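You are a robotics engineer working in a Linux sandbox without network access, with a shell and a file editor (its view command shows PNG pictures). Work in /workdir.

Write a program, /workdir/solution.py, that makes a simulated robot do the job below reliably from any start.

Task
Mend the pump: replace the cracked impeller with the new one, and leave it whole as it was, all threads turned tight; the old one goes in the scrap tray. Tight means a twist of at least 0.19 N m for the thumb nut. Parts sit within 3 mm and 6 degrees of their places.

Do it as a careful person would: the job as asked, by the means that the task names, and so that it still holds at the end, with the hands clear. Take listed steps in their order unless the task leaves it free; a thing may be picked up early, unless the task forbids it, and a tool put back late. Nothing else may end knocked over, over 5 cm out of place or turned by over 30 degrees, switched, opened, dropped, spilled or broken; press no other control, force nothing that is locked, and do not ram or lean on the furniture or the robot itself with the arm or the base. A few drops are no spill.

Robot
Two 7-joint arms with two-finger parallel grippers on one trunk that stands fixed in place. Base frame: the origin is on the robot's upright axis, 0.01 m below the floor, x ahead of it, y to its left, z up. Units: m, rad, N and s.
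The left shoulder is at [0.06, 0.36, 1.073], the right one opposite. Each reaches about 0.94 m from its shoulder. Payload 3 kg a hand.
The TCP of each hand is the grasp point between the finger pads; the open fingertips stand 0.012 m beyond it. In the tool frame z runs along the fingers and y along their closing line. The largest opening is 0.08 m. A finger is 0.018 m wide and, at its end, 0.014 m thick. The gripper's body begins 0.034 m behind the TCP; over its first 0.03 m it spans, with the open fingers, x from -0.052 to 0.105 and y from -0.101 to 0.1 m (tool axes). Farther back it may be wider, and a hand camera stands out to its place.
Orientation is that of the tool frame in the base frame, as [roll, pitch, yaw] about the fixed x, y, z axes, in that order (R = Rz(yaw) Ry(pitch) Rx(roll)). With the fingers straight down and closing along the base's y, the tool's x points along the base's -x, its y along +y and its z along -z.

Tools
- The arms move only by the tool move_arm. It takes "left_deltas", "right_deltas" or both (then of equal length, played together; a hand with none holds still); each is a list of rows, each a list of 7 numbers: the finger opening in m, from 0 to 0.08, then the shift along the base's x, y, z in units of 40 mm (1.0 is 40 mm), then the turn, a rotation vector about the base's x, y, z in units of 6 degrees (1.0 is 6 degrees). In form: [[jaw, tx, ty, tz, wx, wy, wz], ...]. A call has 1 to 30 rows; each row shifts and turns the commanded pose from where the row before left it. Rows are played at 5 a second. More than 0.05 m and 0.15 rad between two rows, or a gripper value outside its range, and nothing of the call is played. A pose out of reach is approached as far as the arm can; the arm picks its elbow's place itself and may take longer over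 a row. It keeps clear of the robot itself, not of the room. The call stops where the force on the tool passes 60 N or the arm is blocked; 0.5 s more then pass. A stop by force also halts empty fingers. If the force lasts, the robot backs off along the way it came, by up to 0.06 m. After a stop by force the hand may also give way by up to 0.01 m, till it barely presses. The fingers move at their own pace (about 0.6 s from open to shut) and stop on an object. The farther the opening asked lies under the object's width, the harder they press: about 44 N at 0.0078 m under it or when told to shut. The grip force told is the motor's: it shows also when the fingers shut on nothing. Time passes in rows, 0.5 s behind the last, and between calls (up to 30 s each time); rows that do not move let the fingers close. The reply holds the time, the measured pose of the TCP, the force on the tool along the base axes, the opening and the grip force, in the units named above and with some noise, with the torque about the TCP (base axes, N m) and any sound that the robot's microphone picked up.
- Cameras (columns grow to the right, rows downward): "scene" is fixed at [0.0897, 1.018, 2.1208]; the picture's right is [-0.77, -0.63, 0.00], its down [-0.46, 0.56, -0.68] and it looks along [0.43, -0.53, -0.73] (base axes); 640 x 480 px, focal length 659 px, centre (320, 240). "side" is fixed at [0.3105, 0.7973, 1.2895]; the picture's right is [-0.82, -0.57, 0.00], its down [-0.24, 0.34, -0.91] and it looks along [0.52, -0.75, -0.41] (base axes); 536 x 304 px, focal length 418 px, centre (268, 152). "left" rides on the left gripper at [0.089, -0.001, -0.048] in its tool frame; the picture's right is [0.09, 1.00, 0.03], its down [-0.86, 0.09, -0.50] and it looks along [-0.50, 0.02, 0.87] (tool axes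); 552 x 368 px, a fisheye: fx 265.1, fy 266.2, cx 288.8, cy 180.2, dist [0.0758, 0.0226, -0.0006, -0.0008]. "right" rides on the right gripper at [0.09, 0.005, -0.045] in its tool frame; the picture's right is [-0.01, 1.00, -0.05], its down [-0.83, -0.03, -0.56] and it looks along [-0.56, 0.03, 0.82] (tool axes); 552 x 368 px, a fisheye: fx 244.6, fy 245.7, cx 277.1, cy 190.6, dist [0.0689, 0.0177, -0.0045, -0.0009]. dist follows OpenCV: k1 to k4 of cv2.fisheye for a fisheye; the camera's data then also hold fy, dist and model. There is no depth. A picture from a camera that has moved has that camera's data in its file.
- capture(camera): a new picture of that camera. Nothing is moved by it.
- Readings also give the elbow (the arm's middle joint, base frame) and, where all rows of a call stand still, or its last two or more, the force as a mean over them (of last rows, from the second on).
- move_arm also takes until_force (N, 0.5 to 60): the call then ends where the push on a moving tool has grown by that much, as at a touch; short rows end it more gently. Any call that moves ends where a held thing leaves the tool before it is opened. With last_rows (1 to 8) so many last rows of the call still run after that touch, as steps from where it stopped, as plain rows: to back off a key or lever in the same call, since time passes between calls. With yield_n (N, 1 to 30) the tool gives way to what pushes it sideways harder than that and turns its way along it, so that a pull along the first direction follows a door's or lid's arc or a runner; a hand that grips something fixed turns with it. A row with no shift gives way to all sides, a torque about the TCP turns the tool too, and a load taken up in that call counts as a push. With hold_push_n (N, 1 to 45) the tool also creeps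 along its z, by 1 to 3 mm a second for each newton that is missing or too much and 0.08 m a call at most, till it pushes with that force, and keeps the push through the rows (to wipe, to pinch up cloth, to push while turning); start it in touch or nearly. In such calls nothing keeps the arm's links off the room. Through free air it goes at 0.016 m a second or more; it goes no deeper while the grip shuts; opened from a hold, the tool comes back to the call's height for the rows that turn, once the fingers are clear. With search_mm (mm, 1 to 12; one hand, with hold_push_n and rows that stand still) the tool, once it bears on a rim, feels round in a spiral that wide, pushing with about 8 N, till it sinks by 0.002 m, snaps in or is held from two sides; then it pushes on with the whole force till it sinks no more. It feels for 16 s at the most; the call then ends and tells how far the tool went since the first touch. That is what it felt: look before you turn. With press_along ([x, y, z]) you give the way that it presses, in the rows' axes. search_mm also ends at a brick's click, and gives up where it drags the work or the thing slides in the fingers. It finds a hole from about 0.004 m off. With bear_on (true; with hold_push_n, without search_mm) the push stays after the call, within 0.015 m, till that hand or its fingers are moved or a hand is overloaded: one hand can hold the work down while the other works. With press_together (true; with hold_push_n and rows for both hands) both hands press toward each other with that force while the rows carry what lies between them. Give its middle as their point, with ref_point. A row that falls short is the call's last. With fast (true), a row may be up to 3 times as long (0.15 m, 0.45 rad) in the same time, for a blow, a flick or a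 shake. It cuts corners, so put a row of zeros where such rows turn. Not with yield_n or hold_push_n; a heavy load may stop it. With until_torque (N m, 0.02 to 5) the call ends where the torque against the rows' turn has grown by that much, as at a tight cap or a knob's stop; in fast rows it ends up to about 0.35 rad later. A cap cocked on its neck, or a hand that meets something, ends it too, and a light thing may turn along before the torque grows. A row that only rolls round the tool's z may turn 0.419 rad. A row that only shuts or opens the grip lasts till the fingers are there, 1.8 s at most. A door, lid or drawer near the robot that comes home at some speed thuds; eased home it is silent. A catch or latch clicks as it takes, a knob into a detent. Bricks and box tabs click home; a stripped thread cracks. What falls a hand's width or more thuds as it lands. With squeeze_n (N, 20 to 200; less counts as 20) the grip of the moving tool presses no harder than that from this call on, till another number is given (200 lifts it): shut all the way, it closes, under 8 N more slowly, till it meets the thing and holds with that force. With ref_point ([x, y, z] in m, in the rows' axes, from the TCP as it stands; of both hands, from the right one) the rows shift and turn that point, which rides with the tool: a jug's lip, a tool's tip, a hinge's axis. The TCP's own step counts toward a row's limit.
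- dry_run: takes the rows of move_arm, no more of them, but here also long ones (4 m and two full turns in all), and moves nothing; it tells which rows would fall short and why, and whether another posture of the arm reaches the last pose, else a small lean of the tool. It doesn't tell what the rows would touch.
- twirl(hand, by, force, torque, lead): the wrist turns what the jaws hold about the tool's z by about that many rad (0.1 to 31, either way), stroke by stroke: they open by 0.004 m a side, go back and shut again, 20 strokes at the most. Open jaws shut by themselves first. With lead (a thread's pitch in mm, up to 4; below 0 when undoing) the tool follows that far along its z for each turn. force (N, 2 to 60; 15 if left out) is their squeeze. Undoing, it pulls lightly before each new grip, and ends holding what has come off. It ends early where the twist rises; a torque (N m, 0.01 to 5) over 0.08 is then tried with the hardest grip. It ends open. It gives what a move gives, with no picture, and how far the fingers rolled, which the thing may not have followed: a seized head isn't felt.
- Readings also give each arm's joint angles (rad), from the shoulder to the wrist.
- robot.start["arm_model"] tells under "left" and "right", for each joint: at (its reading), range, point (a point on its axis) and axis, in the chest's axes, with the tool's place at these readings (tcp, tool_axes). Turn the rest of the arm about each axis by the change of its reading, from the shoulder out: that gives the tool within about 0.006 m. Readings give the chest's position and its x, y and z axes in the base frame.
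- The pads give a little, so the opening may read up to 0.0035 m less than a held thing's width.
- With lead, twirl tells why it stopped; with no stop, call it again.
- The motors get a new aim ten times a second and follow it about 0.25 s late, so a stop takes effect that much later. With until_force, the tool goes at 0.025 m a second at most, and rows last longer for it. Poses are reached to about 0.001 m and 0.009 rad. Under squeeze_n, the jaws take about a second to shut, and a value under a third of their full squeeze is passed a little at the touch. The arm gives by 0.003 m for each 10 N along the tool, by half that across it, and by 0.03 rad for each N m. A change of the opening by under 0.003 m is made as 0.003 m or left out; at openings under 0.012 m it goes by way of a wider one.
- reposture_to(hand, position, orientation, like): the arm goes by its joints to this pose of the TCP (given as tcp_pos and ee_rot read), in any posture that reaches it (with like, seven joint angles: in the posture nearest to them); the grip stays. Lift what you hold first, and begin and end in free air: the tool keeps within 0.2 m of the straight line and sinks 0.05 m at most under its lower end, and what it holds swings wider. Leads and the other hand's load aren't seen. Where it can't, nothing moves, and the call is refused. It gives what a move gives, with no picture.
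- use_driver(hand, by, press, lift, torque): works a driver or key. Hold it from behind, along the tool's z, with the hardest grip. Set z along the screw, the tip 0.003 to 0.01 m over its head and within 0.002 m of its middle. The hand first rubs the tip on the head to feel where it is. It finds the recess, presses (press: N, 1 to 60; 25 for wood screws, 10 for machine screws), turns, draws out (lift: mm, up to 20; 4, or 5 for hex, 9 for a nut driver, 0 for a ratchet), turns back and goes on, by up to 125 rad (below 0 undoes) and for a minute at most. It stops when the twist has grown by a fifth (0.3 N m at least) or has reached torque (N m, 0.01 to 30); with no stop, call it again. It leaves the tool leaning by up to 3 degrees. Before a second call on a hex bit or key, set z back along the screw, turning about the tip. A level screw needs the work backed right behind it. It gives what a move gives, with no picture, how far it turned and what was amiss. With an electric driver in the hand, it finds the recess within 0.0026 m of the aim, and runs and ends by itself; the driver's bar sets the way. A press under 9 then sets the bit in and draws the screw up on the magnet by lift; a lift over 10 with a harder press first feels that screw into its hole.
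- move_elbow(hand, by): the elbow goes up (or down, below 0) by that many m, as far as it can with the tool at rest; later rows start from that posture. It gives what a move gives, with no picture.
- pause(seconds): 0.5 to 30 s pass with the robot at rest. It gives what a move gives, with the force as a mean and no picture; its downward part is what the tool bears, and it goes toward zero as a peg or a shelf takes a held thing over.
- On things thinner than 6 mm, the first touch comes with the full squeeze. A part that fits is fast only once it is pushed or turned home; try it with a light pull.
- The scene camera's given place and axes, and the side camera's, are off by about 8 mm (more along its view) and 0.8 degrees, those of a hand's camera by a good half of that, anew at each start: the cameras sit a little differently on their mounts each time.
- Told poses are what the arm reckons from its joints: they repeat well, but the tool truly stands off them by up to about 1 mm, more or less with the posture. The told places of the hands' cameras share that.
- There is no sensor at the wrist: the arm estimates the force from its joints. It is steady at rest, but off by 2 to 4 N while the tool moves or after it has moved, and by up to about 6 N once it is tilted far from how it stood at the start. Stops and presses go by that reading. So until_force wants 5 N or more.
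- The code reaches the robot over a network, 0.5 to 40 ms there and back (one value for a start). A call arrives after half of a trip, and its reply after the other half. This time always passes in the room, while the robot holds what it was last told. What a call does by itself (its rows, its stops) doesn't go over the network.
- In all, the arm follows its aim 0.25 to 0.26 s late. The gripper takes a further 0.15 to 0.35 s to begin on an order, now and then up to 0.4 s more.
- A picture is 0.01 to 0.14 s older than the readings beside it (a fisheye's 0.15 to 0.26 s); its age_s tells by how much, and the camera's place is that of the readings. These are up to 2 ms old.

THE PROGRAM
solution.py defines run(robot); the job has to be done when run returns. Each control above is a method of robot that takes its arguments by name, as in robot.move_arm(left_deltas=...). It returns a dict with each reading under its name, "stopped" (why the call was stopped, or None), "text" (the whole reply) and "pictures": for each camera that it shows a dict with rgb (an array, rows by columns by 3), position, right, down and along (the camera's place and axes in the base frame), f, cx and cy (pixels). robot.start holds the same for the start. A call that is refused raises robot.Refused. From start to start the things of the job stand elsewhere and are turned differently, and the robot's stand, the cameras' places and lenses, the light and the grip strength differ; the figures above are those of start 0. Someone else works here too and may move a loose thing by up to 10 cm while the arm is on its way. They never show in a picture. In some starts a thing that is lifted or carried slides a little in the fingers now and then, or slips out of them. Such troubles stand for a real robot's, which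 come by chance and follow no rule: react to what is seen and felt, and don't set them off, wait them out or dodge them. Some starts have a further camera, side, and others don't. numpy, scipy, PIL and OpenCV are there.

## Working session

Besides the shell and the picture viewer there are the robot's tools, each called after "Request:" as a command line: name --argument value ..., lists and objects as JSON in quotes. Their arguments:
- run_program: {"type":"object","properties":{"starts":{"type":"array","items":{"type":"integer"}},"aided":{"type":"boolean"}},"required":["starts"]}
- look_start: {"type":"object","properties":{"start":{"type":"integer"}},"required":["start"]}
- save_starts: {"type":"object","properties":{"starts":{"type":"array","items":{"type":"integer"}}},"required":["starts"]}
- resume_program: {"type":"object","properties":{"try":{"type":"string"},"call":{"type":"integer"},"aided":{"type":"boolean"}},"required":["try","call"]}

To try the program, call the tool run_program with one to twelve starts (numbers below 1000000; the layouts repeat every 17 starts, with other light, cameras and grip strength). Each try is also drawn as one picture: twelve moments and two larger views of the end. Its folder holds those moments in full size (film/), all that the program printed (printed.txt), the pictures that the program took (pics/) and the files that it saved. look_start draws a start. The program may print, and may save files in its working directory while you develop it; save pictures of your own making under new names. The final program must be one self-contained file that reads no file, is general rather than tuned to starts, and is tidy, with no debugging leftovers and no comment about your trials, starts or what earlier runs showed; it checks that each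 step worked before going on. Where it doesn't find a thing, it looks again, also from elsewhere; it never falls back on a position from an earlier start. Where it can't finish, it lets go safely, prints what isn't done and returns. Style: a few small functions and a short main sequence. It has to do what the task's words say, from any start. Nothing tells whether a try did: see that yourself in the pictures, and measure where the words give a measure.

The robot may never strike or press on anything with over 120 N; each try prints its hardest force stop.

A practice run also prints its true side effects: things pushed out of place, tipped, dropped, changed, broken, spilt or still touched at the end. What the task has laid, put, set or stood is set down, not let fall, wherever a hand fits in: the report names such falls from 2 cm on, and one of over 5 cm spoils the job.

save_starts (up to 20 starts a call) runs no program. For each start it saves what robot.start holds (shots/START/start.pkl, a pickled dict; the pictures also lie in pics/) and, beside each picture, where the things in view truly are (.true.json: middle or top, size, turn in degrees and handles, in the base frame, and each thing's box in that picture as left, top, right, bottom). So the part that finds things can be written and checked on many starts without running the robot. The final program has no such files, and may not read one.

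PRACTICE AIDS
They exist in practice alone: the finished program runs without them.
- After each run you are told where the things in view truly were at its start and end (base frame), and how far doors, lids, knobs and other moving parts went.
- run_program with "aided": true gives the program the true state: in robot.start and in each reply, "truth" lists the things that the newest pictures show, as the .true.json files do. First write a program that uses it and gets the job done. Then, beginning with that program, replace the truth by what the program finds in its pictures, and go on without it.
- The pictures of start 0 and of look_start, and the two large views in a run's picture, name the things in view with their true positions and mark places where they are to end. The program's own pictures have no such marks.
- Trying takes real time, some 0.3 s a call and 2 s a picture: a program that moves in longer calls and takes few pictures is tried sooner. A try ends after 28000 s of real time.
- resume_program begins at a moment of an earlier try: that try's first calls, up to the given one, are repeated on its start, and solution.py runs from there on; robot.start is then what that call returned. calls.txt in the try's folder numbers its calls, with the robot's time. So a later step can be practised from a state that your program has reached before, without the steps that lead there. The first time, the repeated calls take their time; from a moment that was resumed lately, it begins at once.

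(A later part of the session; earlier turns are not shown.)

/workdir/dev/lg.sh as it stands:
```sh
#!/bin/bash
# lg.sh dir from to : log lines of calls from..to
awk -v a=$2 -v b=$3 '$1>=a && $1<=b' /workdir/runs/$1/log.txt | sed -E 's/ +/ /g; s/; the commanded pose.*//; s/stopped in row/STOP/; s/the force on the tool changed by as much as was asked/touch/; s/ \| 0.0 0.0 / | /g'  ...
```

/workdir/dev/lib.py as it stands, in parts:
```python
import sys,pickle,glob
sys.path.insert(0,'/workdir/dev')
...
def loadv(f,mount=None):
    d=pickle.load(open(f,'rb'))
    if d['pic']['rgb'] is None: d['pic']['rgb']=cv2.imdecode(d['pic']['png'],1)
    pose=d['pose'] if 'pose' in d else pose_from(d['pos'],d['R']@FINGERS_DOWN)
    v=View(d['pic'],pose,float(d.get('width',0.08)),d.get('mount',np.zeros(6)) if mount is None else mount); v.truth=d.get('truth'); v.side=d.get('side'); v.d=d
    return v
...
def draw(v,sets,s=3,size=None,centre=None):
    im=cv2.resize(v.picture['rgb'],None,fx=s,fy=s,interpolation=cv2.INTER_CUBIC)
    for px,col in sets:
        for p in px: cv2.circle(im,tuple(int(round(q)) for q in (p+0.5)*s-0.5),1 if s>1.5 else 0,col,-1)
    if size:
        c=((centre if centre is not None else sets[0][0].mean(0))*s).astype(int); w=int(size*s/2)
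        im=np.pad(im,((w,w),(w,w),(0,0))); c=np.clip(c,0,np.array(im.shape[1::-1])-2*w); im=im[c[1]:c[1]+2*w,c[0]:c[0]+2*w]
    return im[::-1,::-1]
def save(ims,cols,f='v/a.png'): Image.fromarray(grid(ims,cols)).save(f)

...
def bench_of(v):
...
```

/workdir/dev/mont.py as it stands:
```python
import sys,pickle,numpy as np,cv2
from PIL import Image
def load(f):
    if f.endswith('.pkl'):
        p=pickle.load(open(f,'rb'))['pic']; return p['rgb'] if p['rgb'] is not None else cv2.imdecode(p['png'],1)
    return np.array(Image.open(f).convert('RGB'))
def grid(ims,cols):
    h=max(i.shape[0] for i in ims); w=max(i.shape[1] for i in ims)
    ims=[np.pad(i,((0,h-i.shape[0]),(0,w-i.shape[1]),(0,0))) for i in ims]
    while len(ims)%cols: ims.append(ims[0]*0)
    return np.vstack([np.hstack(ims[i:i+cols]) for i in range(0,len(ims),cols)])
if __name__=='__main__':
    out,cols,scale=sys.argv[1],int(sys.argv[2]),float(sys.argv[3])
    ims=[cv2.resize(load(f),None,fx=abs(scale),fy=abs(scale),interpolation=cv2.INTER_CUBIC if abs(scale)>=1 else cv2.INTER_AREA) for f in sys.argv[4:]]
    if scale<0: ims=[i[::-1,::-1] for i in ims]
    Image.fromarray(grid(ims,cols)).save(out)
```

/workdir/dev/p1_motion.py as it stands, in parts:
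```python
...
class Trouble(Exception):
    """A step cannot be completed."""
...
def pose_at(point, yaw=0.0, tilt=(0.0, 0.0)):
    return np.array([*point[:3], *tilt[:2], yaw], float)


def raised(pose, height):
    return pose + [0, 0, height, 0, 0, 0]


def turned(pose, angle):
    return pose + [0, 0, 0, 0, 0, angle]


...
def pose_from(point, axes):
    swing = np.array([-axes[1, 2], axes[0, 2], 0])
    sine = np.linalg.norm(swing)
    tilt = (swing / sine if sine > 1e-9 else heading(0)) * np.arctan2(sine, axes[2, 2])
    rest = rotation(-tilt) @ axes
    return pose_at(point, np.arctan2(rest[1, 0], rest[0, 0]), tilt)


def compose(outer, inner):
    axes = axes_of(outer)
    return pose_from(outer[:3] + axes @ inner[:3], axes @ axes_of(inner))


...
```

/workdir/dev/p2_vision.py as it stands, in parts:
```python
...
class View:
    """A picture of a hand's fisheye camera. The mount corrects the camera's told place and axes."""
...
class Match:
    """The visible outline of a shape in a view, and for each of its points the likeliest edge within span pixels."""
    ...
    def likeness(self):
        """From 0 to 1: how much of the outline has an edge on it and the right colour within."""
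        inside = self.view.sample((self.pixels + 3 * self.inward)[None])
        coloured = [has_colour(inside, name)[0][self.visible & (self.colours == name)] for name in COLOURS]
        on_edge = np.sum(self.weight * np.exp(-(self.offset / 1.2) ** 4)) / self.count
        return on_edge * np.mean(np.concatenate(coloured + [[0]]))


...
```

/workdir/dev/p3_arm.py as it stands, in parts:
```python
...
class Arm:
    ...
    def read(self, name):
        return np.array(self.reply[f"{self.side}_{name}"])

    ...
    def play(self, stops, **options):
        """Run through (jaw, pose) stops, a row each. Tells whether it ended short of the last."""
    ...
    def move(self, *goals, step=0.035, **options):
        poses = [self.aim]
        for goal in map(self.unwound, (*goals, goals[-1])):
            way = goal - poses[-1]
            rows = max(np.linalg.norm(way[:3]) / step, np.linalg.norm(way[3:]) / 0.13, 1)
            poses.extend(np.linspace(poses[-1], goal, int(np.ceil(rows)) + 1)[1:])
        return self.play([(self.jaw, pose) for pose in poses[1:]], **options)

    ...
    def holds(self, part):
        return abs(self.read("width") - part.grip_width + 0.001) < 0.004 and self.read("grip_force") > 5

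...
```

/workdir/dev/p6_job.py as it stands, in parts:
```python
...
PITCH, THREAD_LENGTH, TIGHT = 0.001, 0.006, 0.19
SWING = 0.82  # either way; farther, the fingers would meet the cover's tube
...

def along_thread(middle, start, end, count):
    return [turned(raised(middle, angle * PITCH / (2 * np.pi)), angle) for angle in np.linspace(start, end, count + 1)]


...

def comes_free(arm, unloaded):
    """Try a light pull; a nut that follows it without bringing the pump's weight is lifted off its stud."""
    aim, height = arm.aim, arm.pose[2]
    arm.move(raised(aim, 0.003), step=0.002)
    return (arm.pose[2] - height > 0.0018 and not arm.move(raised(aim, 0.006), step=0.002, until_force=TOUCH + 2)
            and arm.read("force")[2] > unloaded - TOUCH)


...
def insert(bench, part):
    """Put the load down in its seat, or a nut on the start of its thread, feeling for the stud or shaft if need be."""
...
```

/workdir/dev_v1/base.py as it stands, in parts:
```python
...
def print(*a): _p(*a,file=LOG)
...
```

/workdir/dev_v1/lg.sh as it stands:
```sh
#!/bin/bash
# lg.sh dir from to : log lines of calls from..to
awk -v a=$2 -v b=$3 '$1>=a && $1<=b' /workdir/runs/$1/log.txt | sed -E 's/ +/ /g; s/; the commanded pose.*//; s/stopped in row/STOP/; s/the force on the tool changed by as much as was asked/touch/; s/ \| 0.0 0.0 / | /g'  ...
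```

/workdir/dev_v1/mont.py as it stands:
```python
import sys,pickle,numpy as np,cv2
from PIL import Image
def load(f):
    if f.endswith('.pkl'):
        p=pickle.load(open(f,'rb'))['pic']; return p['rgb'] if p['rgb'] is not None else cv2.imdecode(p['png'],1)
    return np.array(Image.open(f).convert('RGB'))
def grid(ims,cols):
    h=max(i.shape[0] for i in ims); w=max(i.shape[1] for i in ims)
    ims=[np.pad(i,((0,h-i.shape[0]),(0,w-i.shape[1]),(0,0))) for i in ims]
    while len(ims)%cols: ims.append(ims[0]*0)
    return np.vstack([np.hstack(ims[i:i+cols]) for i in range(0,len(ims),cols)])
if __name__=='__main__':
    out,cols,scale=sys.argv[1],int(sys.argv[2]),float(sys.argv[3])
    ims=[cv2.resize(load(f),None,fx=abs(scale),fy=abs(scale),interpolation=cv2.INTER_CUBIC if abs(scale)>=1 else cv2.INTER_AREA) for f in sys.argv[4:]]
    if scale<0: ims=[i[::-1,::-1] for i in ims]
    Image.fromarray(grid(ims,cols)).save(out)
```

```bash
cd /workdir && dev/lg.sh 015_start12 78 110 100 | grep -v " 2 \[" | grep -v fit; echo; dev/lg.sh 015_start10 262 293 100 | grep -E "squeeze|TRUE|close_on"; echo;  dev/lg.sh 015_start10 317 341 100 | grep -E "squeeze|TRUE|screw"
```

```text
 78 212.8 . l 17 until_f=6 [691.8 223.1 918.8] F [ 3.1 -1.8 1. ] Tz 0.15 w 36.7 0.0 
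 78 212.8 lower left -> -0.0002746
 80 214.8 . l 1 squeeze=200 [691.6 223.0 918.9] F [ 0.6 -1.7 2.3] Tz 0.11 w 26.9 41.0 
 80 214.8 unscrew left right nut [691.7 222.8 919.1 | -58.6]
 81 216.9 . l 8 [691.3 222.7 919.0] F [ 1.6 -2.7 -0.1] Tz 0.07 w 26.9 41.4 
 82 226.8 . l 30 squeeze=200 [690.0 222.4 919.0] F [-6. -1.2 1.9] Tz -0.05 w 26.5 41.1 
 83 227.9 . l 3 [690.1 222.4 919.0] F [-3.7 -1.8 -3.5] Tz -0.04 w 26.5 40.9 
 83 227.9 comes_free left 2.3 -> False
 85 238.5 . l 30 squeeze=200 [689.6 222.3 919.0] F [-1.9 -3.8 0.9] Tz 0.0 w 26.9 41.0 
 86 239.6 . l 3 [689.6 222.3 919.0] F [ 0.1 -4.8 -5.5] Tz 0.01 w 26.9 40.8 
 86 239.6 comes_free left 2.3 -> False
 88 250.9 . l 30 squeeze=200 [688.1 222.0 918.9] F [-3.2 -2.5 1.9] Tz 0.03 w 26.5 40.6 
 89 252.0 . l 3 [688.1 222.0 918.9] F [-0.8 -3.1 -3.5] Tz 0.03 w 26.5 41.1 
 89 252.0 comes_free left 2.3 -> False
 91 262.2 . l 30 squeeze=200 [686.8 221.7 918.4] F [-4.3 -2.8 -0.2] Tz -0.03 w 26.9 41.0 
 92 263.3 . l 3 [686.8 221.7 918.4] F [-2.8 -3.1 -4.2] Tz -0.02 w 26.9 41.1 
 92 263.3 comes_free left 2.3 -> False
 94 274.3 . l 30 squeeze=200 [685.5 221.3 919.2] F [-3.1 -1.9 0.9] Tz 0.08 w 26.9 40.8 
 95 275.4 . l 3 [685.5 221.3 919.3] F [-0.4 -2.2 -4.8] Tz 0.06 w 26.9 40.9 
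 95 275.4 comes_free left 2.3 -> False
 97 286.2 . l 30 squeeze=200 [684.8 220.9 919.2] F [-3.2 -3. 1.9] Tz 0.02 w 26.5 41.3 
 98 287.4 . l 3 [684.9 221.0 919.2] F [-0.7 -3.7 -3.9] Tz 0.04 w 26.5 41.2 
 98 287.4 comes_free left 2.3 -> False
 100 297.8 . l 30 squeeze=200 [683.5 220.7 919.1] F [-4.2 -1.5 1. ] Tz -0.07 w 26.9 41.1 
 101 298.9 . l 3 [683.5 220.7 919.1] F [-1.8 -2.1 -4.5] Tz -0.05 w 26.9 41.3 
 101 298.9 comes_free left 2.3 -> False
 103 309.1 . l 30 squeeze=200 [682.3 220.4 919.2] F [-5.3 -0.9 -0.9] Tz 0.08 w 26.9 41.0 
 104 310.2 . l 3 [682.3 220.4 919.3] F [-3.5 -1.6 -6. ] Tz 0.05 w 26.9 40.7 
 104 310.2 comes_free left 2.3 -> False
 106 320.7 . l 30 squeeze=200 [682.1 219.9 919.0] F [-0.5 -2.4 -0.5] Tz -0.05 w 26.9 41.1 
 107 321.8 . l 3 [682.3 220.4 921.5] F [ 1.3 -3.6 -2.3] Tz -0.15 w 26.5 40.5 
 108 322.9 . l 3 until_f=8 [682.6 220.3 924.1] F [-0.4 -2.6 -1.9] Tz -0.16 w 26.5 41.1 
 108 322.9 comes_free left 2.3 -> True
 109 325.4 . l 10 [682.8 221.2 937.3] F [ 1.5 -1.4 -1. ] Tz -0.1 w 26.5 40.8 
 109 325.4 check_hold left
 110 325.4 TRUE drain pump [661. 273. 862.] foot 0.811 yaw -62.0 tilt 0
 110 325.4 TRUE pump cover [657. 270. 913.] foot 0.893 yaw -63.0 tilt 0
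 110 325.4 TRUE thumb nut [683. 220. 933.] foot 0.924 yaw -42.0 tilt 0
 110 325.4 TRUE cracked impeller [657. 270. 890.] foot 0.872 yaw -63.0 tilt 0
 110 325.4 set_down left ([701.5 124.7 810.6 | -58.6] [671.5 114.7 810.6 | -58.6] [641.5 114.7 810.6
 110 325.4 best_landing left right nut -> (0.6988 [691.7 94.4 824.8 | 0.6 0.2 -44.1])
 110 325.4 carry left [691.7 94.4 849.8 | 0.6 0.2 -44.1]

 266 636.9 . r 1 squeeze=200 [749.2 -56.3 841.3] F [ 1.4 -1. 0. ] Tz 0.07 w 23.0 38.8 
 268 649.1 . r 30 squeeze=200 [749.9 -57.2 842.0] F [ 3.8 -2.8 3.4] Tz 0.14 w 23.5 38.2 
 271 660.9 . r 30 squeeze=200 [750.5 -57.8 841.5] F [ 4. -0.5 -0.4] Tz 0.22 w 23.2 39.5 
 274 672.4 . r 30 squeeze=200 [751.0 -58.4 842.3] F [ 4. -1.6 2.4] Tz 0.0 w 23.2 38.9 
 277 684.1 . r 30 squeeze=200 [752.6 -59.8 841.9] F [ 3.6 -1.6 -0.9] Tz 0.19 w 23.2 38.7 
 280 696.5 . r 30 squeeze=200 [753.4 -61.4 841.7] F [ 5.7 -1.7 1.4] Tz -0.09 w 23.5 39.3 
 283 708.6 . r 30 squeeze=200 [755.5 -63.1 842.2] F [ 7. -2.9 -0.3] Tz 0.03 w 23.2 39.1 
 286 720.7 . r 30 squeeze=200 [757.3 -64.0 842.2] F [ 6. -1. 0.2] Tz 0.17 w 23.5 39.1 
 289 732.9 . r 30 squeeze=200 [756.9 -64.7 842.2] F [ 3.1 -1.3 0.8] Tz 0.03 w 23.2 39.2 
 293 737.6 TRUE drain pump [ 743. -108. 786.] foot 0.738 yaw -113.0 tilt 0
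 293 737.6 TRUE new impeller [ 739. -106. 814.] foot 0.796 yaw 106.0 tilt 0
 293 737.6 TRUE pump cover [ 739. -106. 835.] foot 0.816 yaw -112.0 tilt 0
 293 737.6 TRUE thumb nut [756. -60. 853.] foot 0.845 yaw -60.0 tilt 0

 317 777.9 TRUE thumb nut [757. -58. 857.] foot 0.849 yaw -67.0 tilt 0
 325 792.7 . r 1 squeeze=200 [756.6 -61.5 841.4] F [ 3.4 -1.2 1.4] Tz 0.22 w 33.2 0.0 
 325 792.7 screw_tight right left nut [756.3 -63.1 839.8 | 67.7]
 327 803.2 . r 30 squeeze=30 [755.3 -61.9 839.6] F [-2.3 0.9 1.4] Tz 0.1 w 23.8 26.4 
 329 814.4 . r 30 squeeze=30 [755.8 -61.6 839.9] F [ 2.7 3.6 -0.9] Tz -0.06 w 23.5 27.1 
 331 825.8 . r 30 squeeze=30 [756.3 -61.3 839.9] F [2. 0.6 1.9] Tz 0.11 w 23.8 26.8 
 333 837.6 . r 30 squeeze=30 [756.7 -61.4 840.0] F [ 1.8 -0.9 1.4] Tz 0.07 w 23.5 26.3 
 335 849.0 . r 30 squeeze=30 [757.0 -61.3 839.5] F [ 1.2 -1.7 -0.3] Tz -0.06 w 23.2 27.1 
 337 860.1 . r 30 squeeze=30 [756.6 -61.4 839.8] F [ 1.3 -0.9 0.4] Tz 0.14 w 23.5 27.1 
 339 871.7 . r 30 squeeze=30 [757.1 -61.2 839.5] F [ 1.3 -0.6 -0.2] Tz 0.53 w 23.2 26.6 
 341 883.7 . r 30 squeeze=30 [759.2 -61.5 841.7] F [6.3 0.1 1.4] Tz 0.14 w 3.8 1.4 
```

View /workdir/runs/015_start10/film/07_593s.png

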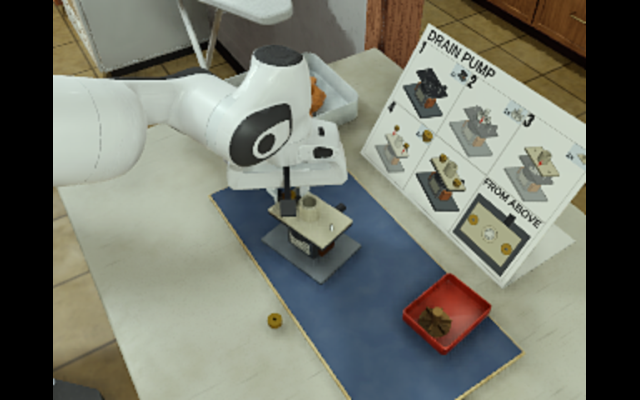

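```bash
cd /workdir && python - <<'E'
import re,numpy as np
for s,c in ((0,240),(0,470),(3,225),(3,283),(8,220),(8,312)):
    L=[l for l in open(f'runs/015_start{s}/log.txt') if c<=int(l.split()[0])<c+50]
    mid=[l for l in L if 'screw_tight' in l][0]; m=np.array(re.search(r'\[(\S+) (\S+)',mid).groups(),float)
    out=''
    for l in L:
        g=re.search(r'\. . (\d+) (\S*=\d+ )?\[(\S+) (\S+) \S+ F \[(.*)\]',l)
        if g and g[1]!='2':
            p=np.array([g[3],g[4]],float)-m; F=np.array(g[5].split(),float)
            out+=('\n   |' if g[1]=='5' else '')+' %.1f,%.1f'%tuple(p)+('(%.0f,%.0f)'%tuple(F[:2]) if g[1]!='1' else '')
    print(s,mid.split('[')[1].strip(),out)
E
```

```text
0 827.8 359.1 864.4 | 0.0 0.0 -103.4]  -0.3,-0.9 0.2,-0.4(1,-0) -0.1,-0.5(-2,-1) 0.0,-0.3(0,1) 0.7,-0.2(2,0) 0.2,-0.5(-6,2) 0.0,-0.1(-2,1) 0.3,0.3(-0,1) 0.2,0.3(1,1) 1.0,0.2(0,-0) 1.0,0.0 0.5,0.9 1.0,0.1 1.0,0.4 1.0,0.1 1.0,-0.4 1.2,0.8 0.7,-0.3 0.6,-0.3 1.1,0.6 1.3,0.2 0.6,0.2 0.7,-0.2 0.5,0.1(2,-1) 0.5,0.1 0.5,0.1 0.4,0.1 0.4,0.1 0.4,0.1 0.4,0.1 0.3,0.1 0.3,0.1 0.3,0.1 0.3,0.1 0.2,0.1 0.2,0.1 0.2,0.2 0.6,0.0(-1,0) 0.6,0.0 0.5,0.0 0.5,0.0
0 801.0 259.0 864.4 | 0.0 0.0 -104.8]  -0.1,-0.5 0.7,-0.4(1,1) 0.8,-0.9(2,-1) 0.6,-1.0(1,1) 0.9,-1.0(-0,-0) 1.2,-1.0(0,-0) 1.1,-1.0(0,-0) 1.2,-1.1(1,0) 1.2,-1.1(-2,-0) 2.1,-1.1(1,1) 1.4,-1.2 1.2,-1.7 1.5,-0.8 1.6,-1.7 1.7,-1.6 1.9,-1.2 1.5,-1.2 1.5,-0.7 1.4,-1.1 1.3,-1.1 1.4,-1.0 1.4,-1.5 1.3,-0.6 1.1,-1.0(-0,1) 1.1,-1.0 1.1,-1.0 1.1,-1.0 1.1,-1.0 1.1,-1.0 1.1,-1.0 1.1,-1.0 1.0,-1.1 1.0,-1.1 1.0,-1.1 1.0,-1.0 1.0,-1.0 1.0,-1.0 1.2,-1.1(1,0) 1.2,-1.1 1.2,-1.1 1.1,-1.1
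3 802.0 154.3 921.1 | 0.0 0.0 -129.3]  -1.4,-0.5 0.1,-0.1(0,1) 0.2,0.0(1,0) -0.5,-0.1(0,-0) -0.4,0.1(1,-1) 0.3,0.1(-0,-1) -0.2,0.1(0,0) -0.5,0.3(0,0) 0.4,0.3(3,-2) 0.8,-0.1(0,-0) 0.8,0.1 0.1,0.8 0.1,0.1 0.2,0.4 0.3,0.0 0.8,0.2 0.7,0.3 0.7,-0.1 0.4,0.8 0.5,0.9 0.4,0.3 0.4,0.3 0.4,0.2 0.1,0.2(-1,-1) 0.1,0.1 0.1,0.4 0.2,0.4 0.2,0.2 0.5,0.8 0.5,0.8 0.5,0.8
   | 0.2,0.5(1,0) 0.2,-0.1(0,0) -205.7,-54.2(1,-1) -205.4,-54.0(1,-1) -205.8,-53.0(0,-0)
3 733.2 71.9 921.1 | 0.0 0.0 -130.2]  -0.6,-0.9 0.6,-1.0(0,-0) 0.3,-1.0(-3,-1) 0.4,-1.4(2,0) 0.5,-1.7(-2,0) 0.2,-1.7(-6,0) 0.3,-1.8(-0,2) 0.4,-1.8(-3,2) 1.2,-1.9(-0,-1) 1.2,-2.1(1,0) 1.2,-2.3 1.3,-1.9 1.2,-2.3 1.3,-2.4 1.3,-2.4 1.4,-2.1 1.8,-2.3 1.3,-1.5 1.4,-2.5 1.2,-2.7 1.2,-2.5 1.2,-2.1 1.3,-2.5 0.6,-2.5(-2,-1) 0.6,-3.0 0.4,-3.5 0.3,-3.3 0.2,-3.0 0.7,-2.0 0.7,-2.0 0.7,-2.0
   | 1.5,-1.8(1,-1) 0.9,-0.5(0,-0) 35.9,39.2(1,-0) 36.0,39.6(1,-1) 36.0,39.6(0,-0) 35.4,40.0
8 757.7 -56.8 899.2 | 0.0 0.0 112.2]  -0.2,1.2 -0.7,0.6(-4,-2) -0.4,1.1(-2,-1) -0.1,1.4(0,-0) 0.0,1.7(-3,-3) -0.1,1.2(-3,-3) 0.0,1.6(-2,-4) 0.1,1.6(-4,-3) 0.2,2.4(0,-0) 0.7,3.1(-0,1) 0.5,3.3 -0.2,3.4 0.0,2.8 0.1,2.6 0.6,3.9 1.0,2.9 1.1,3.3 0.9,3.4 1.1,2.8 0.2,3.6 0.4,3.0 0.2,3.1 0.6,3.4 0.1,2.6(-1,-2) 0.1,2.7 0.1,2.8 0.2,2.8 0.2,2.9 0.3,2.9 0.3,2.9 0.4,2.9 0.4,3.0 0.4,3.0 0.5,3.0 0.5,3.0 0.6,3.0 0.6,3.0 0.4,2.6(-1,-1) 0.4,2.6 0.4,2.6 0.4,2.6
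8 799.1 -157.6 899.2 | 0.0 0.0 111.4]  -0.5,1.0 -0.8,0.1(-4,1) -0.6,0.4(-3,0) -0.4,0.8(0,0) -0.5,0.4(0,1) -0.4,0.7(-0,0) -0.7,0.5(-2,-0) -0.8,0.2(-0,-0) -0.9,0.0(-0,0) -0.6,0.3(0,0) -0.6,0.0 -0.6,0.4 -0.4,0.0 -0.3,-0.7 -0.9,0.7 -0.7,0.0 -0.8,0.0 -0.8,0.1 -0.7,-0.5 -0.9,-0.1 -0.8,-0.5 -0.7,-0.5 -0.6,0.4 -1.1,0.5(-0,1) -1.1,0.6 -1.0,0.6 -1.0,0.7 -0.9,0.7 -0.9,0.7 -0.8,0.8 -0.8,0.8 -0.7,0.8 -0.7,0.8 -0.6,0.8 -0.6,0.8 -0.5,0.7 -0.5,0.7 -0.7,-0.1(1,1) -0.7,-0.1 -0.7,-0.2 -0.8,-0.2
```

```bash
cd /workdir && cat >> dev/lib.py <<'E'

def show(v,shape,pose,s=2,size=None):
    m=Match(v,shape,pose,3); good=m.weight*np.exp(-(m.offset/1.2)**4)>.5
    return draw(v,[(m.pixels[m.visible&good],(0,255,0)),(m.pixels[m.visible&~good],(255,0,0))],s,size,m.pixels.mean(0)), m
def part_of(b,name): return next(p for p in (b.pump,b.tray,*b.pump_parts) if name in p.name)
def load_with_blind(f):
    v=loadv(f); b=bench_of(v); st=v.d['state']
    if st['load']:
        p=part_of(b,st['load']); v.blinds+=[(s,compose(v.d['hand'],st['hold'])) for s in p.shape]
    return v,b
E
python - <<'E'
import sys; sys.path.insert(0,'dev')
from lib import *
d=pickle.load(open('runs/015_start12/v038.pkl','rb')); print(d['pose'], d['pic'].keys())
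E
```

```text
[[ 0.9557  0.2942  0.0043]
 [-0.2942  0.9557 -0.003 ]
 [-0.005   0.0016  1.    ]] dict_keys(['position', 'right', 'down', 'along', 'f', 'cx', 'cy', 'fy', 'dist', 'model', 'age_s', 'rgb', 'png'])
```

```bash
cd /workdir && sed -i 's/truth=_S\[.truth.\], pose=v.hand,/truth=_S["truth"], pose=self.pose,/' dev/tail.py && python - <<'E'
import re
s=open('dev/lib.py').read()
s=s.replace("    v=View(d['pic']","""    if pose.shape==(3,3):
        l=[l for l in open(os.path.dirname(f)+'/log.txt')]; n=int(f[-7:-4]); i=next(i for i,x in enumerate(l) if re.search(r'v%d\\b'%n,x))
        pose=pose_from(np.array(re.search(r'\\[(.*?)\\] F',next(x for x in l[i::-1] if '] F' in x))[1].split(),float)/1e3,pose)
    d['hand']=pose
    v=View(d['pic']""").replace('import sys,pickle,glob','import sys,pickle,glob,re,os')
open('dev/lib.py','w').write(s)
E
python - <<'E'
import sys; sys.path.insert(0,'dev')
from lib import *
v,b=load_with_blind('runs/015_start12/v038.pkl')
a,m=show(v,b.pump.shape,b.pump.pose,2.5,200); print(m.likeness(),m.visible.sum(),m.count,len(m.points))
v,b=load_with_blind('runs/015_start2/v031.pkl')
p=pose_at([.8872,.0525,.7907]); c,m=show(v,b.old.shape,p,5,100); print(m.likeness(),m.visible.sum(),m.count)
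save([a,c],2)
E
```

```text
0.4665036805718948 34 65.75 263
0.4433532028468619 142 142
```

View /workdir/v/a.png

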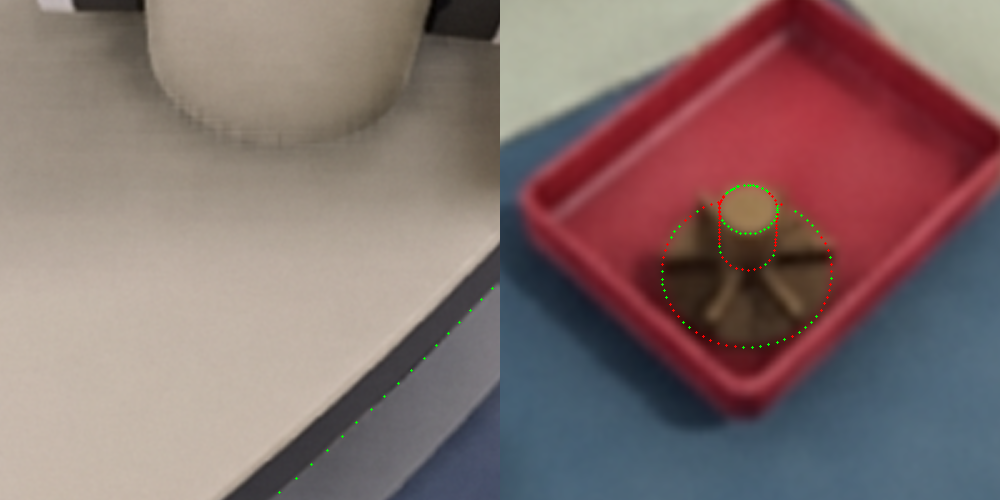

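```bash
cd /workdir && cat > dev/stats.py <<'E'
import re,sys,glob,collections
S=collections.defaultdict(list)
for d in sorted(sum((glob.glob(f'/workdir/runs/{a}_start*') for a in sys.argv[1:]),[])):
    stack=[]; cnt=collections.Counter()
    for l in open(d+'/log.txt'):
        m=re.match(r' *\d+ +[\d.]+ ( *)(\S+) ?(.*)',l)
        if not m or m[2] in('.','TRUE','!!'): continue
        dep=len(m[1]); stack=[s for s in stack if s[0]<dep]
        if m[2] in('fit','sight_part','sight_pump','sight_tray'):
            who=next((w for s in stack for w in('nut','cover','cracked','new','pump') if w in s[2]),'')
            if stack and stack[-1][1]=='locate': who=next(w for w in('nut','cover','cracked','new','pump','tray') if w in stack[-1][2])
            if not stack: continue
            stack[-1][3]+=1; k=stack[-1][3]
            if stack[-1][1]=='check_hold' and k>1: continue
            L=re.search(r'L ([\d.]+)',l) or re.search(r'\] ([\d.e-]+) \S+\) cpu',l)
            if L: S[who,stack[-1][1],m[2],k if m[2]=='fit' else 0].append(round(float(L[1])*100))
        else: stack.append([dep,m[2],m[3],0])
for k in sorted(S):
    v=sorted(S[k]); print(*k,'n',len(v),':',*(v if len(v)<12 else v[:8]+['..',v[len(v)//2],'..',v[-1]]))
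E
python dev/stats.py 015; grep -h -A9 " insert " runs/015*/log.txt >/dev/null; for s in 0 3 8 10 12; do awk '/ insert /{w=$4" "$5} / lower /{if(w!="") printf "%s %.1f; ", w, $NF*1000} /screw_tight|mount|free_h/{w=""} END{print ""}' runs/015_start$s/log.txt; done
```

```text
 check_hold fit 1 n 7 : 68 71 72 74 76 80 83
cover check_hold fit 1 n 30 : 2 20 73 75 75 76 78 81 .. 86 .. 92
cover insert fit 1 n 9 : 46 47 47 48 49 60 76 77 77
cover inspect fit 1 n 10 : 82 86 86 86 86 90 93 94 95 95
cover inspect fit 2 n 10 : 84 86 86 86 87 90 93 95 95 95
cover locate fit 1 n 15 : 73 74 76 76 77 77 77 78 .. 78 .. 88
cover pick_up fit 1 n 9 : 65 71 71 72 72 73 77 78 83
cracked check_hold fit 1 n 12 : 48 52 54 54 55 58 60 60 .. 60 .. 68
cracked inspect fit 1 n 6 : 84 88 88 89 91 91
cracked inspect fit 2 n 6 : 52 53 54 64 69 71
cracked locate fit 1 n 10 : 12 13 14 14 17 18 18 29 75 82
cracked locate fit 2 n 8 : 17 18 19 19 21 21 25 35
cracked locate fit 4 n 5 : 43 44 45 46 48
cracked locate fit 5 n 5 : 44 44 44 44 47
cracked locate fit 8 n 5 : 13 13 16 17 17
cracked locate fit 9 n 5 : 4 8 9 10 11
cracked locate fit 11 n 3 : 24 35 37
cracked locate fit 12 n 5 : 4 4 18 27 31
cracked locate fit 13 n 2 : 8 9
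cracked locate fit 15 n 4 : 4 4 5 31
cracked locate fit 16 n 5 : 2 8 9 10 29
cracked locate fit 17 n 1 : 5
cracked locate fit 19 n 4 : 1 2 2 3
cracked locate fit 20 n 5 : 5 5 5 5 5
cracked locate fit 21 n 1 : 7
cracked locate fit 23 n 5 : 11 14 15 18 38
cracked locate fit 24 n 5 : 10 11 11 15 29
cracked locate fit 26 n 1 : 29
cracked locate fit 27 n 5 : 28 36 36 39 46
cracked locate fit 28 n 4 : 41 41 41 44
cracked locate fit 30 n 5 : 40 42 43 44 46
cracked locate fit 31 n 5 : 41 42 43 43 44
cracked locate fit 33 n 1 : 45
cracked locate fit 34 n 1 : 47
cracked locate sight_part 0 n 74 : 12 15 15 16 17 20 24 26 .. 42 .. 74
new check_hold fit 1 n 10 : 43 47 51 51 54 54 56 56 56 57
new insert fit 1 n 5 : 80 86 86 87 88
new inspect fit 1 n 5 : 84 86 89 90 90
new inspect fit 2 n 5 : 52 55 58 60 61
new locate fit 1 n 11 : 70 75 76 76 77 78 79 79 80 81 82
new pick_up fit 1 n 5 : 67 72 72 74 76
nut check_hold fit 1 n 50 : 45 48 52 53 60 62 65 70 .. 81 .. 92
nut insert fit 1 n 11 : 9 49 59 78 80 81 87 87 93 95 95
nut insert fit 2 n 9 : 0 0 0 0 0 0 0 0 0
nut inspect fit 1 n 23 : 1 2 3 66 73 74 77 77 .. 81 .. 88
nut inspect fit 2 n 20 : 73 73 74 75 76 77 78 79 .. 82 .. 94
nut locate fit 1 n 23 : 85 86 86 87 87 87 88 89 .. 90 .. 97
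nut pick_up fit 1 n 11 : 67 72 79 83 85 87 87 88 88 89 92
pump calibrate sight_pump 0 n 30 : 72 73 75 77 78 79 80 81 .. 82 .. 89
pump inspect fit 1 n 12 : 74 75 80 82 82 82 84 84 .. 84 .. 92
pump inspect fit 2 n 12 : 62 64 65 66 66 67 67 67 .. 67 .. 75
pump locate sight_pump 0 n 13 : 65 66 71 76 80 86 86 87 .. 86 .. 95
pump survey sight_pump 0 n 11 : 5 66 66 67 69 70 72 73 73 78 81
pump take_stock sight_part 0 n 6 : 57 70 70 72 76 78
pump take_stock sight_tray 0 n 6 : 88 89 90 90 92 93
tray locate sight_tray 0 n 22 : 88 89 89 90 90 90 90 90 .. 91 .. 94
new impeller 15.5; new impeller 0.0; cover  0.0; left nut 1.2; right nut 6.5; right nut 0.6; 
new impeller -0.3; cover  -0.2; left nut -0.1; right nut 0.1; 
new impeller 13.5; new impeller -0.5; cover  -0.5; left nut 1.1; right nut 7.5; right nut 0.7; 
new impeller 15.5; new impeller 0.5; cover  0.5; left nut -0.2; left nut 8.0; left nut 0.2; left nut 0.1; 
new impeller -0.6; 
```

```bash
cd /workdir && cat > dev/ins.py <<'E'
import re,sys,glob,numpy as np
for d in sorted(sum((glob.glob(f'/workdir/runs/{a}_start*') for a in sys.argv[1:]),[])):
    L=open(d+'/log.txt').read().split('\n')
    for i,l in enumerate(L):
        if ' insert ' in l:
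            out=[];p0=None;seen=0
            for x in L[i+1:]:
                if re.search('screw_tight|mount|free_h|squeeze',x): break
                if 'check_hold' in x: seen=1
                if ' fit ' in x and (seen==1 or len(re.match(r' *\d+ +[\d.]+( *)',x)[1])==4): seen=2; out.append('d('+','.join(re.search(r' d \[(.*?)\]',x)[1].split()[:2])+')')
                g=re.search(r' \. . \d+ (.*?)\[(\S+) (\S+) (\S+)\] F \[(.*?)\]',x)
                if g:
                    p=np.array(g.groups()[1:4],float)
                    if p0 is None: p0=p
                    out.append(g[1][:1].upper()+'%.1f,%.1f,%.0f'%tuple(p-p0))
            print(d.split('/')[-1][-7:],l.split()[0],l.split()[-1][:3],*out[1:])
E
python dev/ins.py 015 | grep U; grep -B1 -A4 -E "fit.*L 0\.(02|20)" runs/015_start{0,3,8,10}/log.txt | grep -A5 -E "check_hold|TRUE pump cover" | sed -E 's/ +/ /g; s/runs.015_//; s/.log.txt//' | cut -c1-120 | head -24
```

```text
_start0 168 imp d(-0.1,0.1) d(0.3,0.2) -0.2,0.0,-34 0.2,-0.8,-34 -0.3,0.1,-33 0.5,-0.8,-33 0.3,-0.3,-34 U0.2,-0.6,-42 U0.6,-0.7,-42 H-0.8,0.1,-57 U-0.6,0.0,-57
_start0 194 cov d(-0.3,0.0) d(0.5,0.3) 0.8,0.6,-27 1.3,0.0,-27 0.2,0.1,-27 0.8,0.3,-27 U1.2,0.0,-51
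_start0 232 nut d(0.3,0.3) d(-0.2,0.3) d(0.2,0.0) -0.5,-1.3,-11 -0.5,-1.0,-11 -0.3,-0.9,-11 U-0.5,-0.8,-22 -0.5,-0.7,-22
_start0 457 nut d(0.0,0.7) d(-0.0,-0.1) d(-0.0,0.1) -1.0,-0.6,-10 0.4,-0.9,-11 -0.5,-1.5,-10 -0.5,-1.7,-10 -0.5,-1.6,-10 U-0.3,-1.3,-15 U-0.5,-1.2,-16 H-2.0,-1.3,-21 U-2.0,-1.3,-21 -2.0,-1.2,-22
start10 175 imp d(-0.5,0.0) d(-0.0,0.2) 0.1,0.1,-34 0.6,0.0,-33 0.6,0.0,-33 0.2,-0.9,-33 0.5,-0.2,-34 U0.9,0.1,-41 U1.2,0.3,-41 H-1.1,-1.1,-56 U-0.8,-1.1,-56
start10 201 cov d(-0.1,-0.2) d(0.1,0.0) -0.2,0.1,-25 0.6,1.3,-26 0.3,0.2,-26 0.0,0.6,-26 U0.7,1.0,-49
start10 223 nut d(0.1,0.0) d(0.6,-0.4) d(-0.1,0.1) 0.2,-0.3,-10 U0.2,-1.0,-15 U0.1,-1.1,-22 0.1,-1.0,-22
start10 315 nut d(-0.2,-0.4) d(0.2,-0.5) d(-0.1,0.0) -0.2,-0.1,-10 0.6,-0.5,-10 U1.5,-0.3,-14 U1.8,-0.6,-14 H-1.1,-2.8,-22 U-1.1,-2.8,-22 -1.4,-2.3,-22
start10 409 nut d(-0.7,-0.3) d(-1.4,0.2) d(0.1,-0.4) -1.2,0.3,-11 -1.3,0.5,-10 U-0.9,1.0,-22 -0.2,1.5,-23
start12 169 imp d(-0.7,-0.6) d(-0.3,0.1) 1.0,0.5,-36 1.0,0.5,-35 2.2,0.1,-35 1.7,0.0,-36 U1.5,0.2,-60
_start3 176 imp d(-1.0,0.4) d(-0.2,-0.3) 0.8,-0.1,-35 U1.2,0.0,-59
_start3 195 cov d(0.2,0.3) d(0.2,-0.2) 0.6,-0.5,-27 0.6,-0.6,-27 -0.4,-1.2,-26 0.4,-0.9,-27 U0.9,-0.4,-51
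_start3 217 nut d(0.2,0.1) d(0.2,0.9) d(0.2,-0.0) 0.0,1.4,-10 0.0,1.5,-10 0.5,1.6,-10 U0.3,1.6,-22 0.1,2.3,-23
_start3 277 nut d(-0.2,0.1) d(0.3,-0.4) d(0.2,-0.1) -0.2,-1.0,-10 U-0.6,-0.6,-22 -0.7,-0.3,-22
_start8 166 imp d(-0.3,0.1) d(0.0,-0.2) 0.2,0.1,-35 0.8,-0.2,-34 0.5,1.2,-34 1.0,-0.4,-34 1.0,-0.4,-34 U0.2,0.2,-44 U0.2,0.2,-44 H-2.0,-1.9,-58 U-1.8,-1.8,-58
_start8 192 cov d(-0.3,-0.2) d(-0.1,-0.2) -0.1,0.0,-28 -0.1,0.1,-28 U1.2,0.1,-52
_start8 212 nut d(-0.3,-0.1) d(-0.1,0.2) d(-0.2,0.2) 0.4,1.1,-10 0.2,0.6,-11 U0.2,0.9,-14 U-0.6,-0.5,-21 -0.4,-0.4,-21
_start8 299 nut d(0.2,-0.8) d(0.6,-0.7) d(-0.2,0.2) -0.8,0.2,-10 0.0,-0.4,-10 -0.5,-1.3,-10 -0.5,-1.3,-10 -0.9,0.2,-10 U-0.9,0.0,-14 U-0.9,0.0,-14 H-1.3,-1.7,-21 U-1.3,-1.7,-21 -1.3,-1.8,-21
start8- 192 480.1 TRUE pump cover [587. 70. 811.] foot 0.791 yaw -69.0 tilt 0
start8: 192 480.1 fit (v37) [587.3 70.2 809.2 | 0.3 -0.3 -68.3] d [-0.1 -0.5 -0.0] L 0.02
start8- 192 480.1 fit (v37) [586.6 69.4 801.3 | 3.0 -3.0 -68.4] d [-0.8 -1.4 0.1] L 0.27
start8- 192 480.1 fit (v37) [587.8 71.1 796.4 | 3.6 -1.1 -67.8] d [0.4 0.3 -0.7] L 0.44
start8- 192 480.1 fit (v37) [587.2 69.9 792.1 | 0.3 -0.2 -68.9] d [-0.1 -0.9 -1.1] L 0.85
start8- 192 480.1 insert cover
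```

```bash
cd /workdir && dev/lg.sh 015_start8 188 201 110 | grep -vE "fit.*L 0\.[0-5]"; grep -B6 -A6 -E "fit.*L 0\.20" runs/015_start{0,3,8,10,12}/log.txt | sed -E 's/ +/ /g; s/runs.015_//; s/.log.txt//' | cut -c1-110 | head -14
```

```text
 188 475.8 . r 17 until_f=6 [587.8 70.0 810.6] F [ 0.5 0.7 -0.2] Tz -0.04 w 56.8 0.0 
 188 475.8 lower right -> -2.275e-05
 189 476.7 . r 2 [587.8 70.0 810.8] F [ 0.4 0.6 -0.2] Tz -0.04 w 56.8 0.0 
 190 478.3 . r 1 squeeze=200 [587.7 70.0 810.8] F [-0.1 0.8 -0.1] Tz -0.04 w 39.1 55.1 
 191 480.1 . r 6 [587.3 70.1 835.8] F [-1.6 0.2 -1.7] Tz -0.18 w 38.1 54.6 
 191 480.1 check_hold right
 192 480.1 TRUE pump cover [587. 70. 811.] foot 0.791 yaw -69.0 tilt 0
 192 480.1 fit (v37) [587.2 69.9 792.1 | 0.3 -0.2 -68.9] d [-0.1 -0.9 -1.1] L 0.85
 192 480.1 insert cover
 192 480.1 carry right [778.4 -106.5 970.4 | 0.0 -0.1 37.7]
 193 485.0 . r 21 [778.5 -106.8 970.7] F [-0.5 0.6 -1.4] Tz -0.01 w 38.1 54.9 
 193 485.0 check_hold right
 194 485.0 TRUE pump cover [ 778. -107. 945.] foot 0.925 yaw -68.0 tilt 1
 194 485.0 fit (v38) [777.8 -107.4 926.9 | -0.1 0.2 -67.9] d [-0.3 -0.2 -0.1] L 0.83
 194 485.0 fit (v38) [777.8 -107.4 926.9 | -0.1 0.3 -67.9] d [-0.3 -0.2 -0.1] L 0.83
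 194 485.0 fit (v38) [777.9 -107.4 926.7 | -0.1 0.3 -67.9] d [-0.3 -0.2 3.8] L 0.82
 194 485.0 fit (v38) [778.1 -107.0 875.2 | -67.9] d [-0.1 -0.2 0.0] L 0.77
 195 486.6 . r 4 [778.4 -106.8 942.5] F [ 0.6 -1. -0.4] Tz -0.03 w 38.1 55.1 
 196 487.5 . r 2 [778.4 -106.7 942.7] F [ 0.7 -1. -0.4] Tz -0.03 w 38.1 55.3 
 197 491.2 . r 15 until_f=6 [779.7 -106.7 918.6] F [-0.9 0.3 0.9] Tz -0.01 w 38.1 54.6 STOP 15 (right hand): t
 197 491.2 lower right -> -0.0004606
 198 492.3 . r 1 squeeze=200 [779.8 -106.7 918.7] F [-0.6 0.5 0.5] Tz -0.03 w 42.8 0.1 
 199 493.3 . r 1 squeeze=200 [779.8 -106.7 918.7] F [-0.7 0.4 0.6] Tz -0.03 w 50.0 0.0 
 200 494.8 . r 5 [779.2 -106.7 948.7] F [ 0.3 0.3 -2.1] Tz -0.21 w 50.0 0.1 
 200 494.8 mount cover
 200 494.8 inspect cover
 201 497.3 . r 8 [778.1 -106.5 957.3] F [-0.9 -0.3 -1.5] Tz -0.25 w 79.9 0.0 
start12- 276 599.4 lower left -> -0.000161
start12- 277 600.3 . l 2 [471.9 214.7 827.5] F [3.9 0.2 0.5] Tz 0.1 w 57.7 0.1 
start12- 278 601.9 . l 1 squeeze=200 [471.9 214.7 827.5] F [3.8 0.1 0.5] Tz 0.1 w 41.7 41.1 
start12- 279 603.6 . l 6 [471.7 215.0 852.8] F [ 2. 0.2 -0.4] Tz -0.13 w 41.0 37.6 
start12- 279 603.6 check_hold left
start12- 280 603.6 TRUE pump cover [472. 215. 827.] foot 0.808 yaw -63.0 tilt 0
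start12: 280 603.6 fit (v61) [470.4 215.2 825.6 | 0.4 -0.7 -62.8] d [-1.6 -0.2 0.0] L 0.20
start12- 280 603.6 fit (v61) [471.7 214.1 819.3 | -4.8 -2.8 -63.1] d [-0.3 -1.3 -2.3] L 0.25
start12- 280 603.6 fit (v61) [472.0 214.2 816.5 | -3.2 -1.7 -63.0] d [-0.0 -1.1 -1.1] L 0.31
start12- 280 603.6 fit (v61) [472.2 214.6 814.0 | -2.3 -1.8 -63.0] d [0.1 -0.8 0.4] L 0.35
start12- 280 603.6 fit (v61) [472.3 215.3 807.2 | 0.3 -0.4 -62.9] d [0.2 -0.0 -2.4] L 0.66
start12- 280 603.6 insert cover
start12- 280 603.6 carry left [655.8 270.0 991.1 | 0.3 0.3 -17.3]
```

```bash
cd /workdir && python - <<'E'
s=open('dev/p6_job.py').read()
a=s.index('def along_thread'); b=s.index('def comes_free')
s=s[:a]+'''def swing(arm, middle, start, end, steps):
    """Poses along the thread between two angles from the middle, part way to where the nut has drawn the hand."""
    middle = middle + pose_at((arm.pose - middle)[:3] * [0.6, 0.6, 0])
    return [turned(raised(middle, angle * PITCH / (2 * np.pi)), angle) for angle in np.linspace(start, end, steps + 1)]


def stroke(arm, nut, middle, way, jaw=0.0, steps=4):
    """Stops that open the fingers, swing them back, close them to this jaw and turn them on."""
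    back, on = swing(arm, middle, way * SWING, -way * SWING, 4), swing(arm, middle, -way * SWING, way * SWING, steps)
    return [(nut.grip_width + GAP, pose) for pose in (arm.aim, *back[1:])] + [(jaw, pose) for pose in on]


def spin(arm, nut, middle, way, squeeze):
    """Three strokes about the middle pose."""
    arm.move(swing(arm, middle, 0, way * SWING, 1)[1])
    if arm.play(3 * stroke(arm, nut, middle, way), squeeze_n=squeeze) or not arm.holds(nut):
        raise Trouble(f"the fingers lost the {nut.name}")


'''+s[b:]
open('/tmp/x.py','w').write(s)
E
```

```text
(no output)
```

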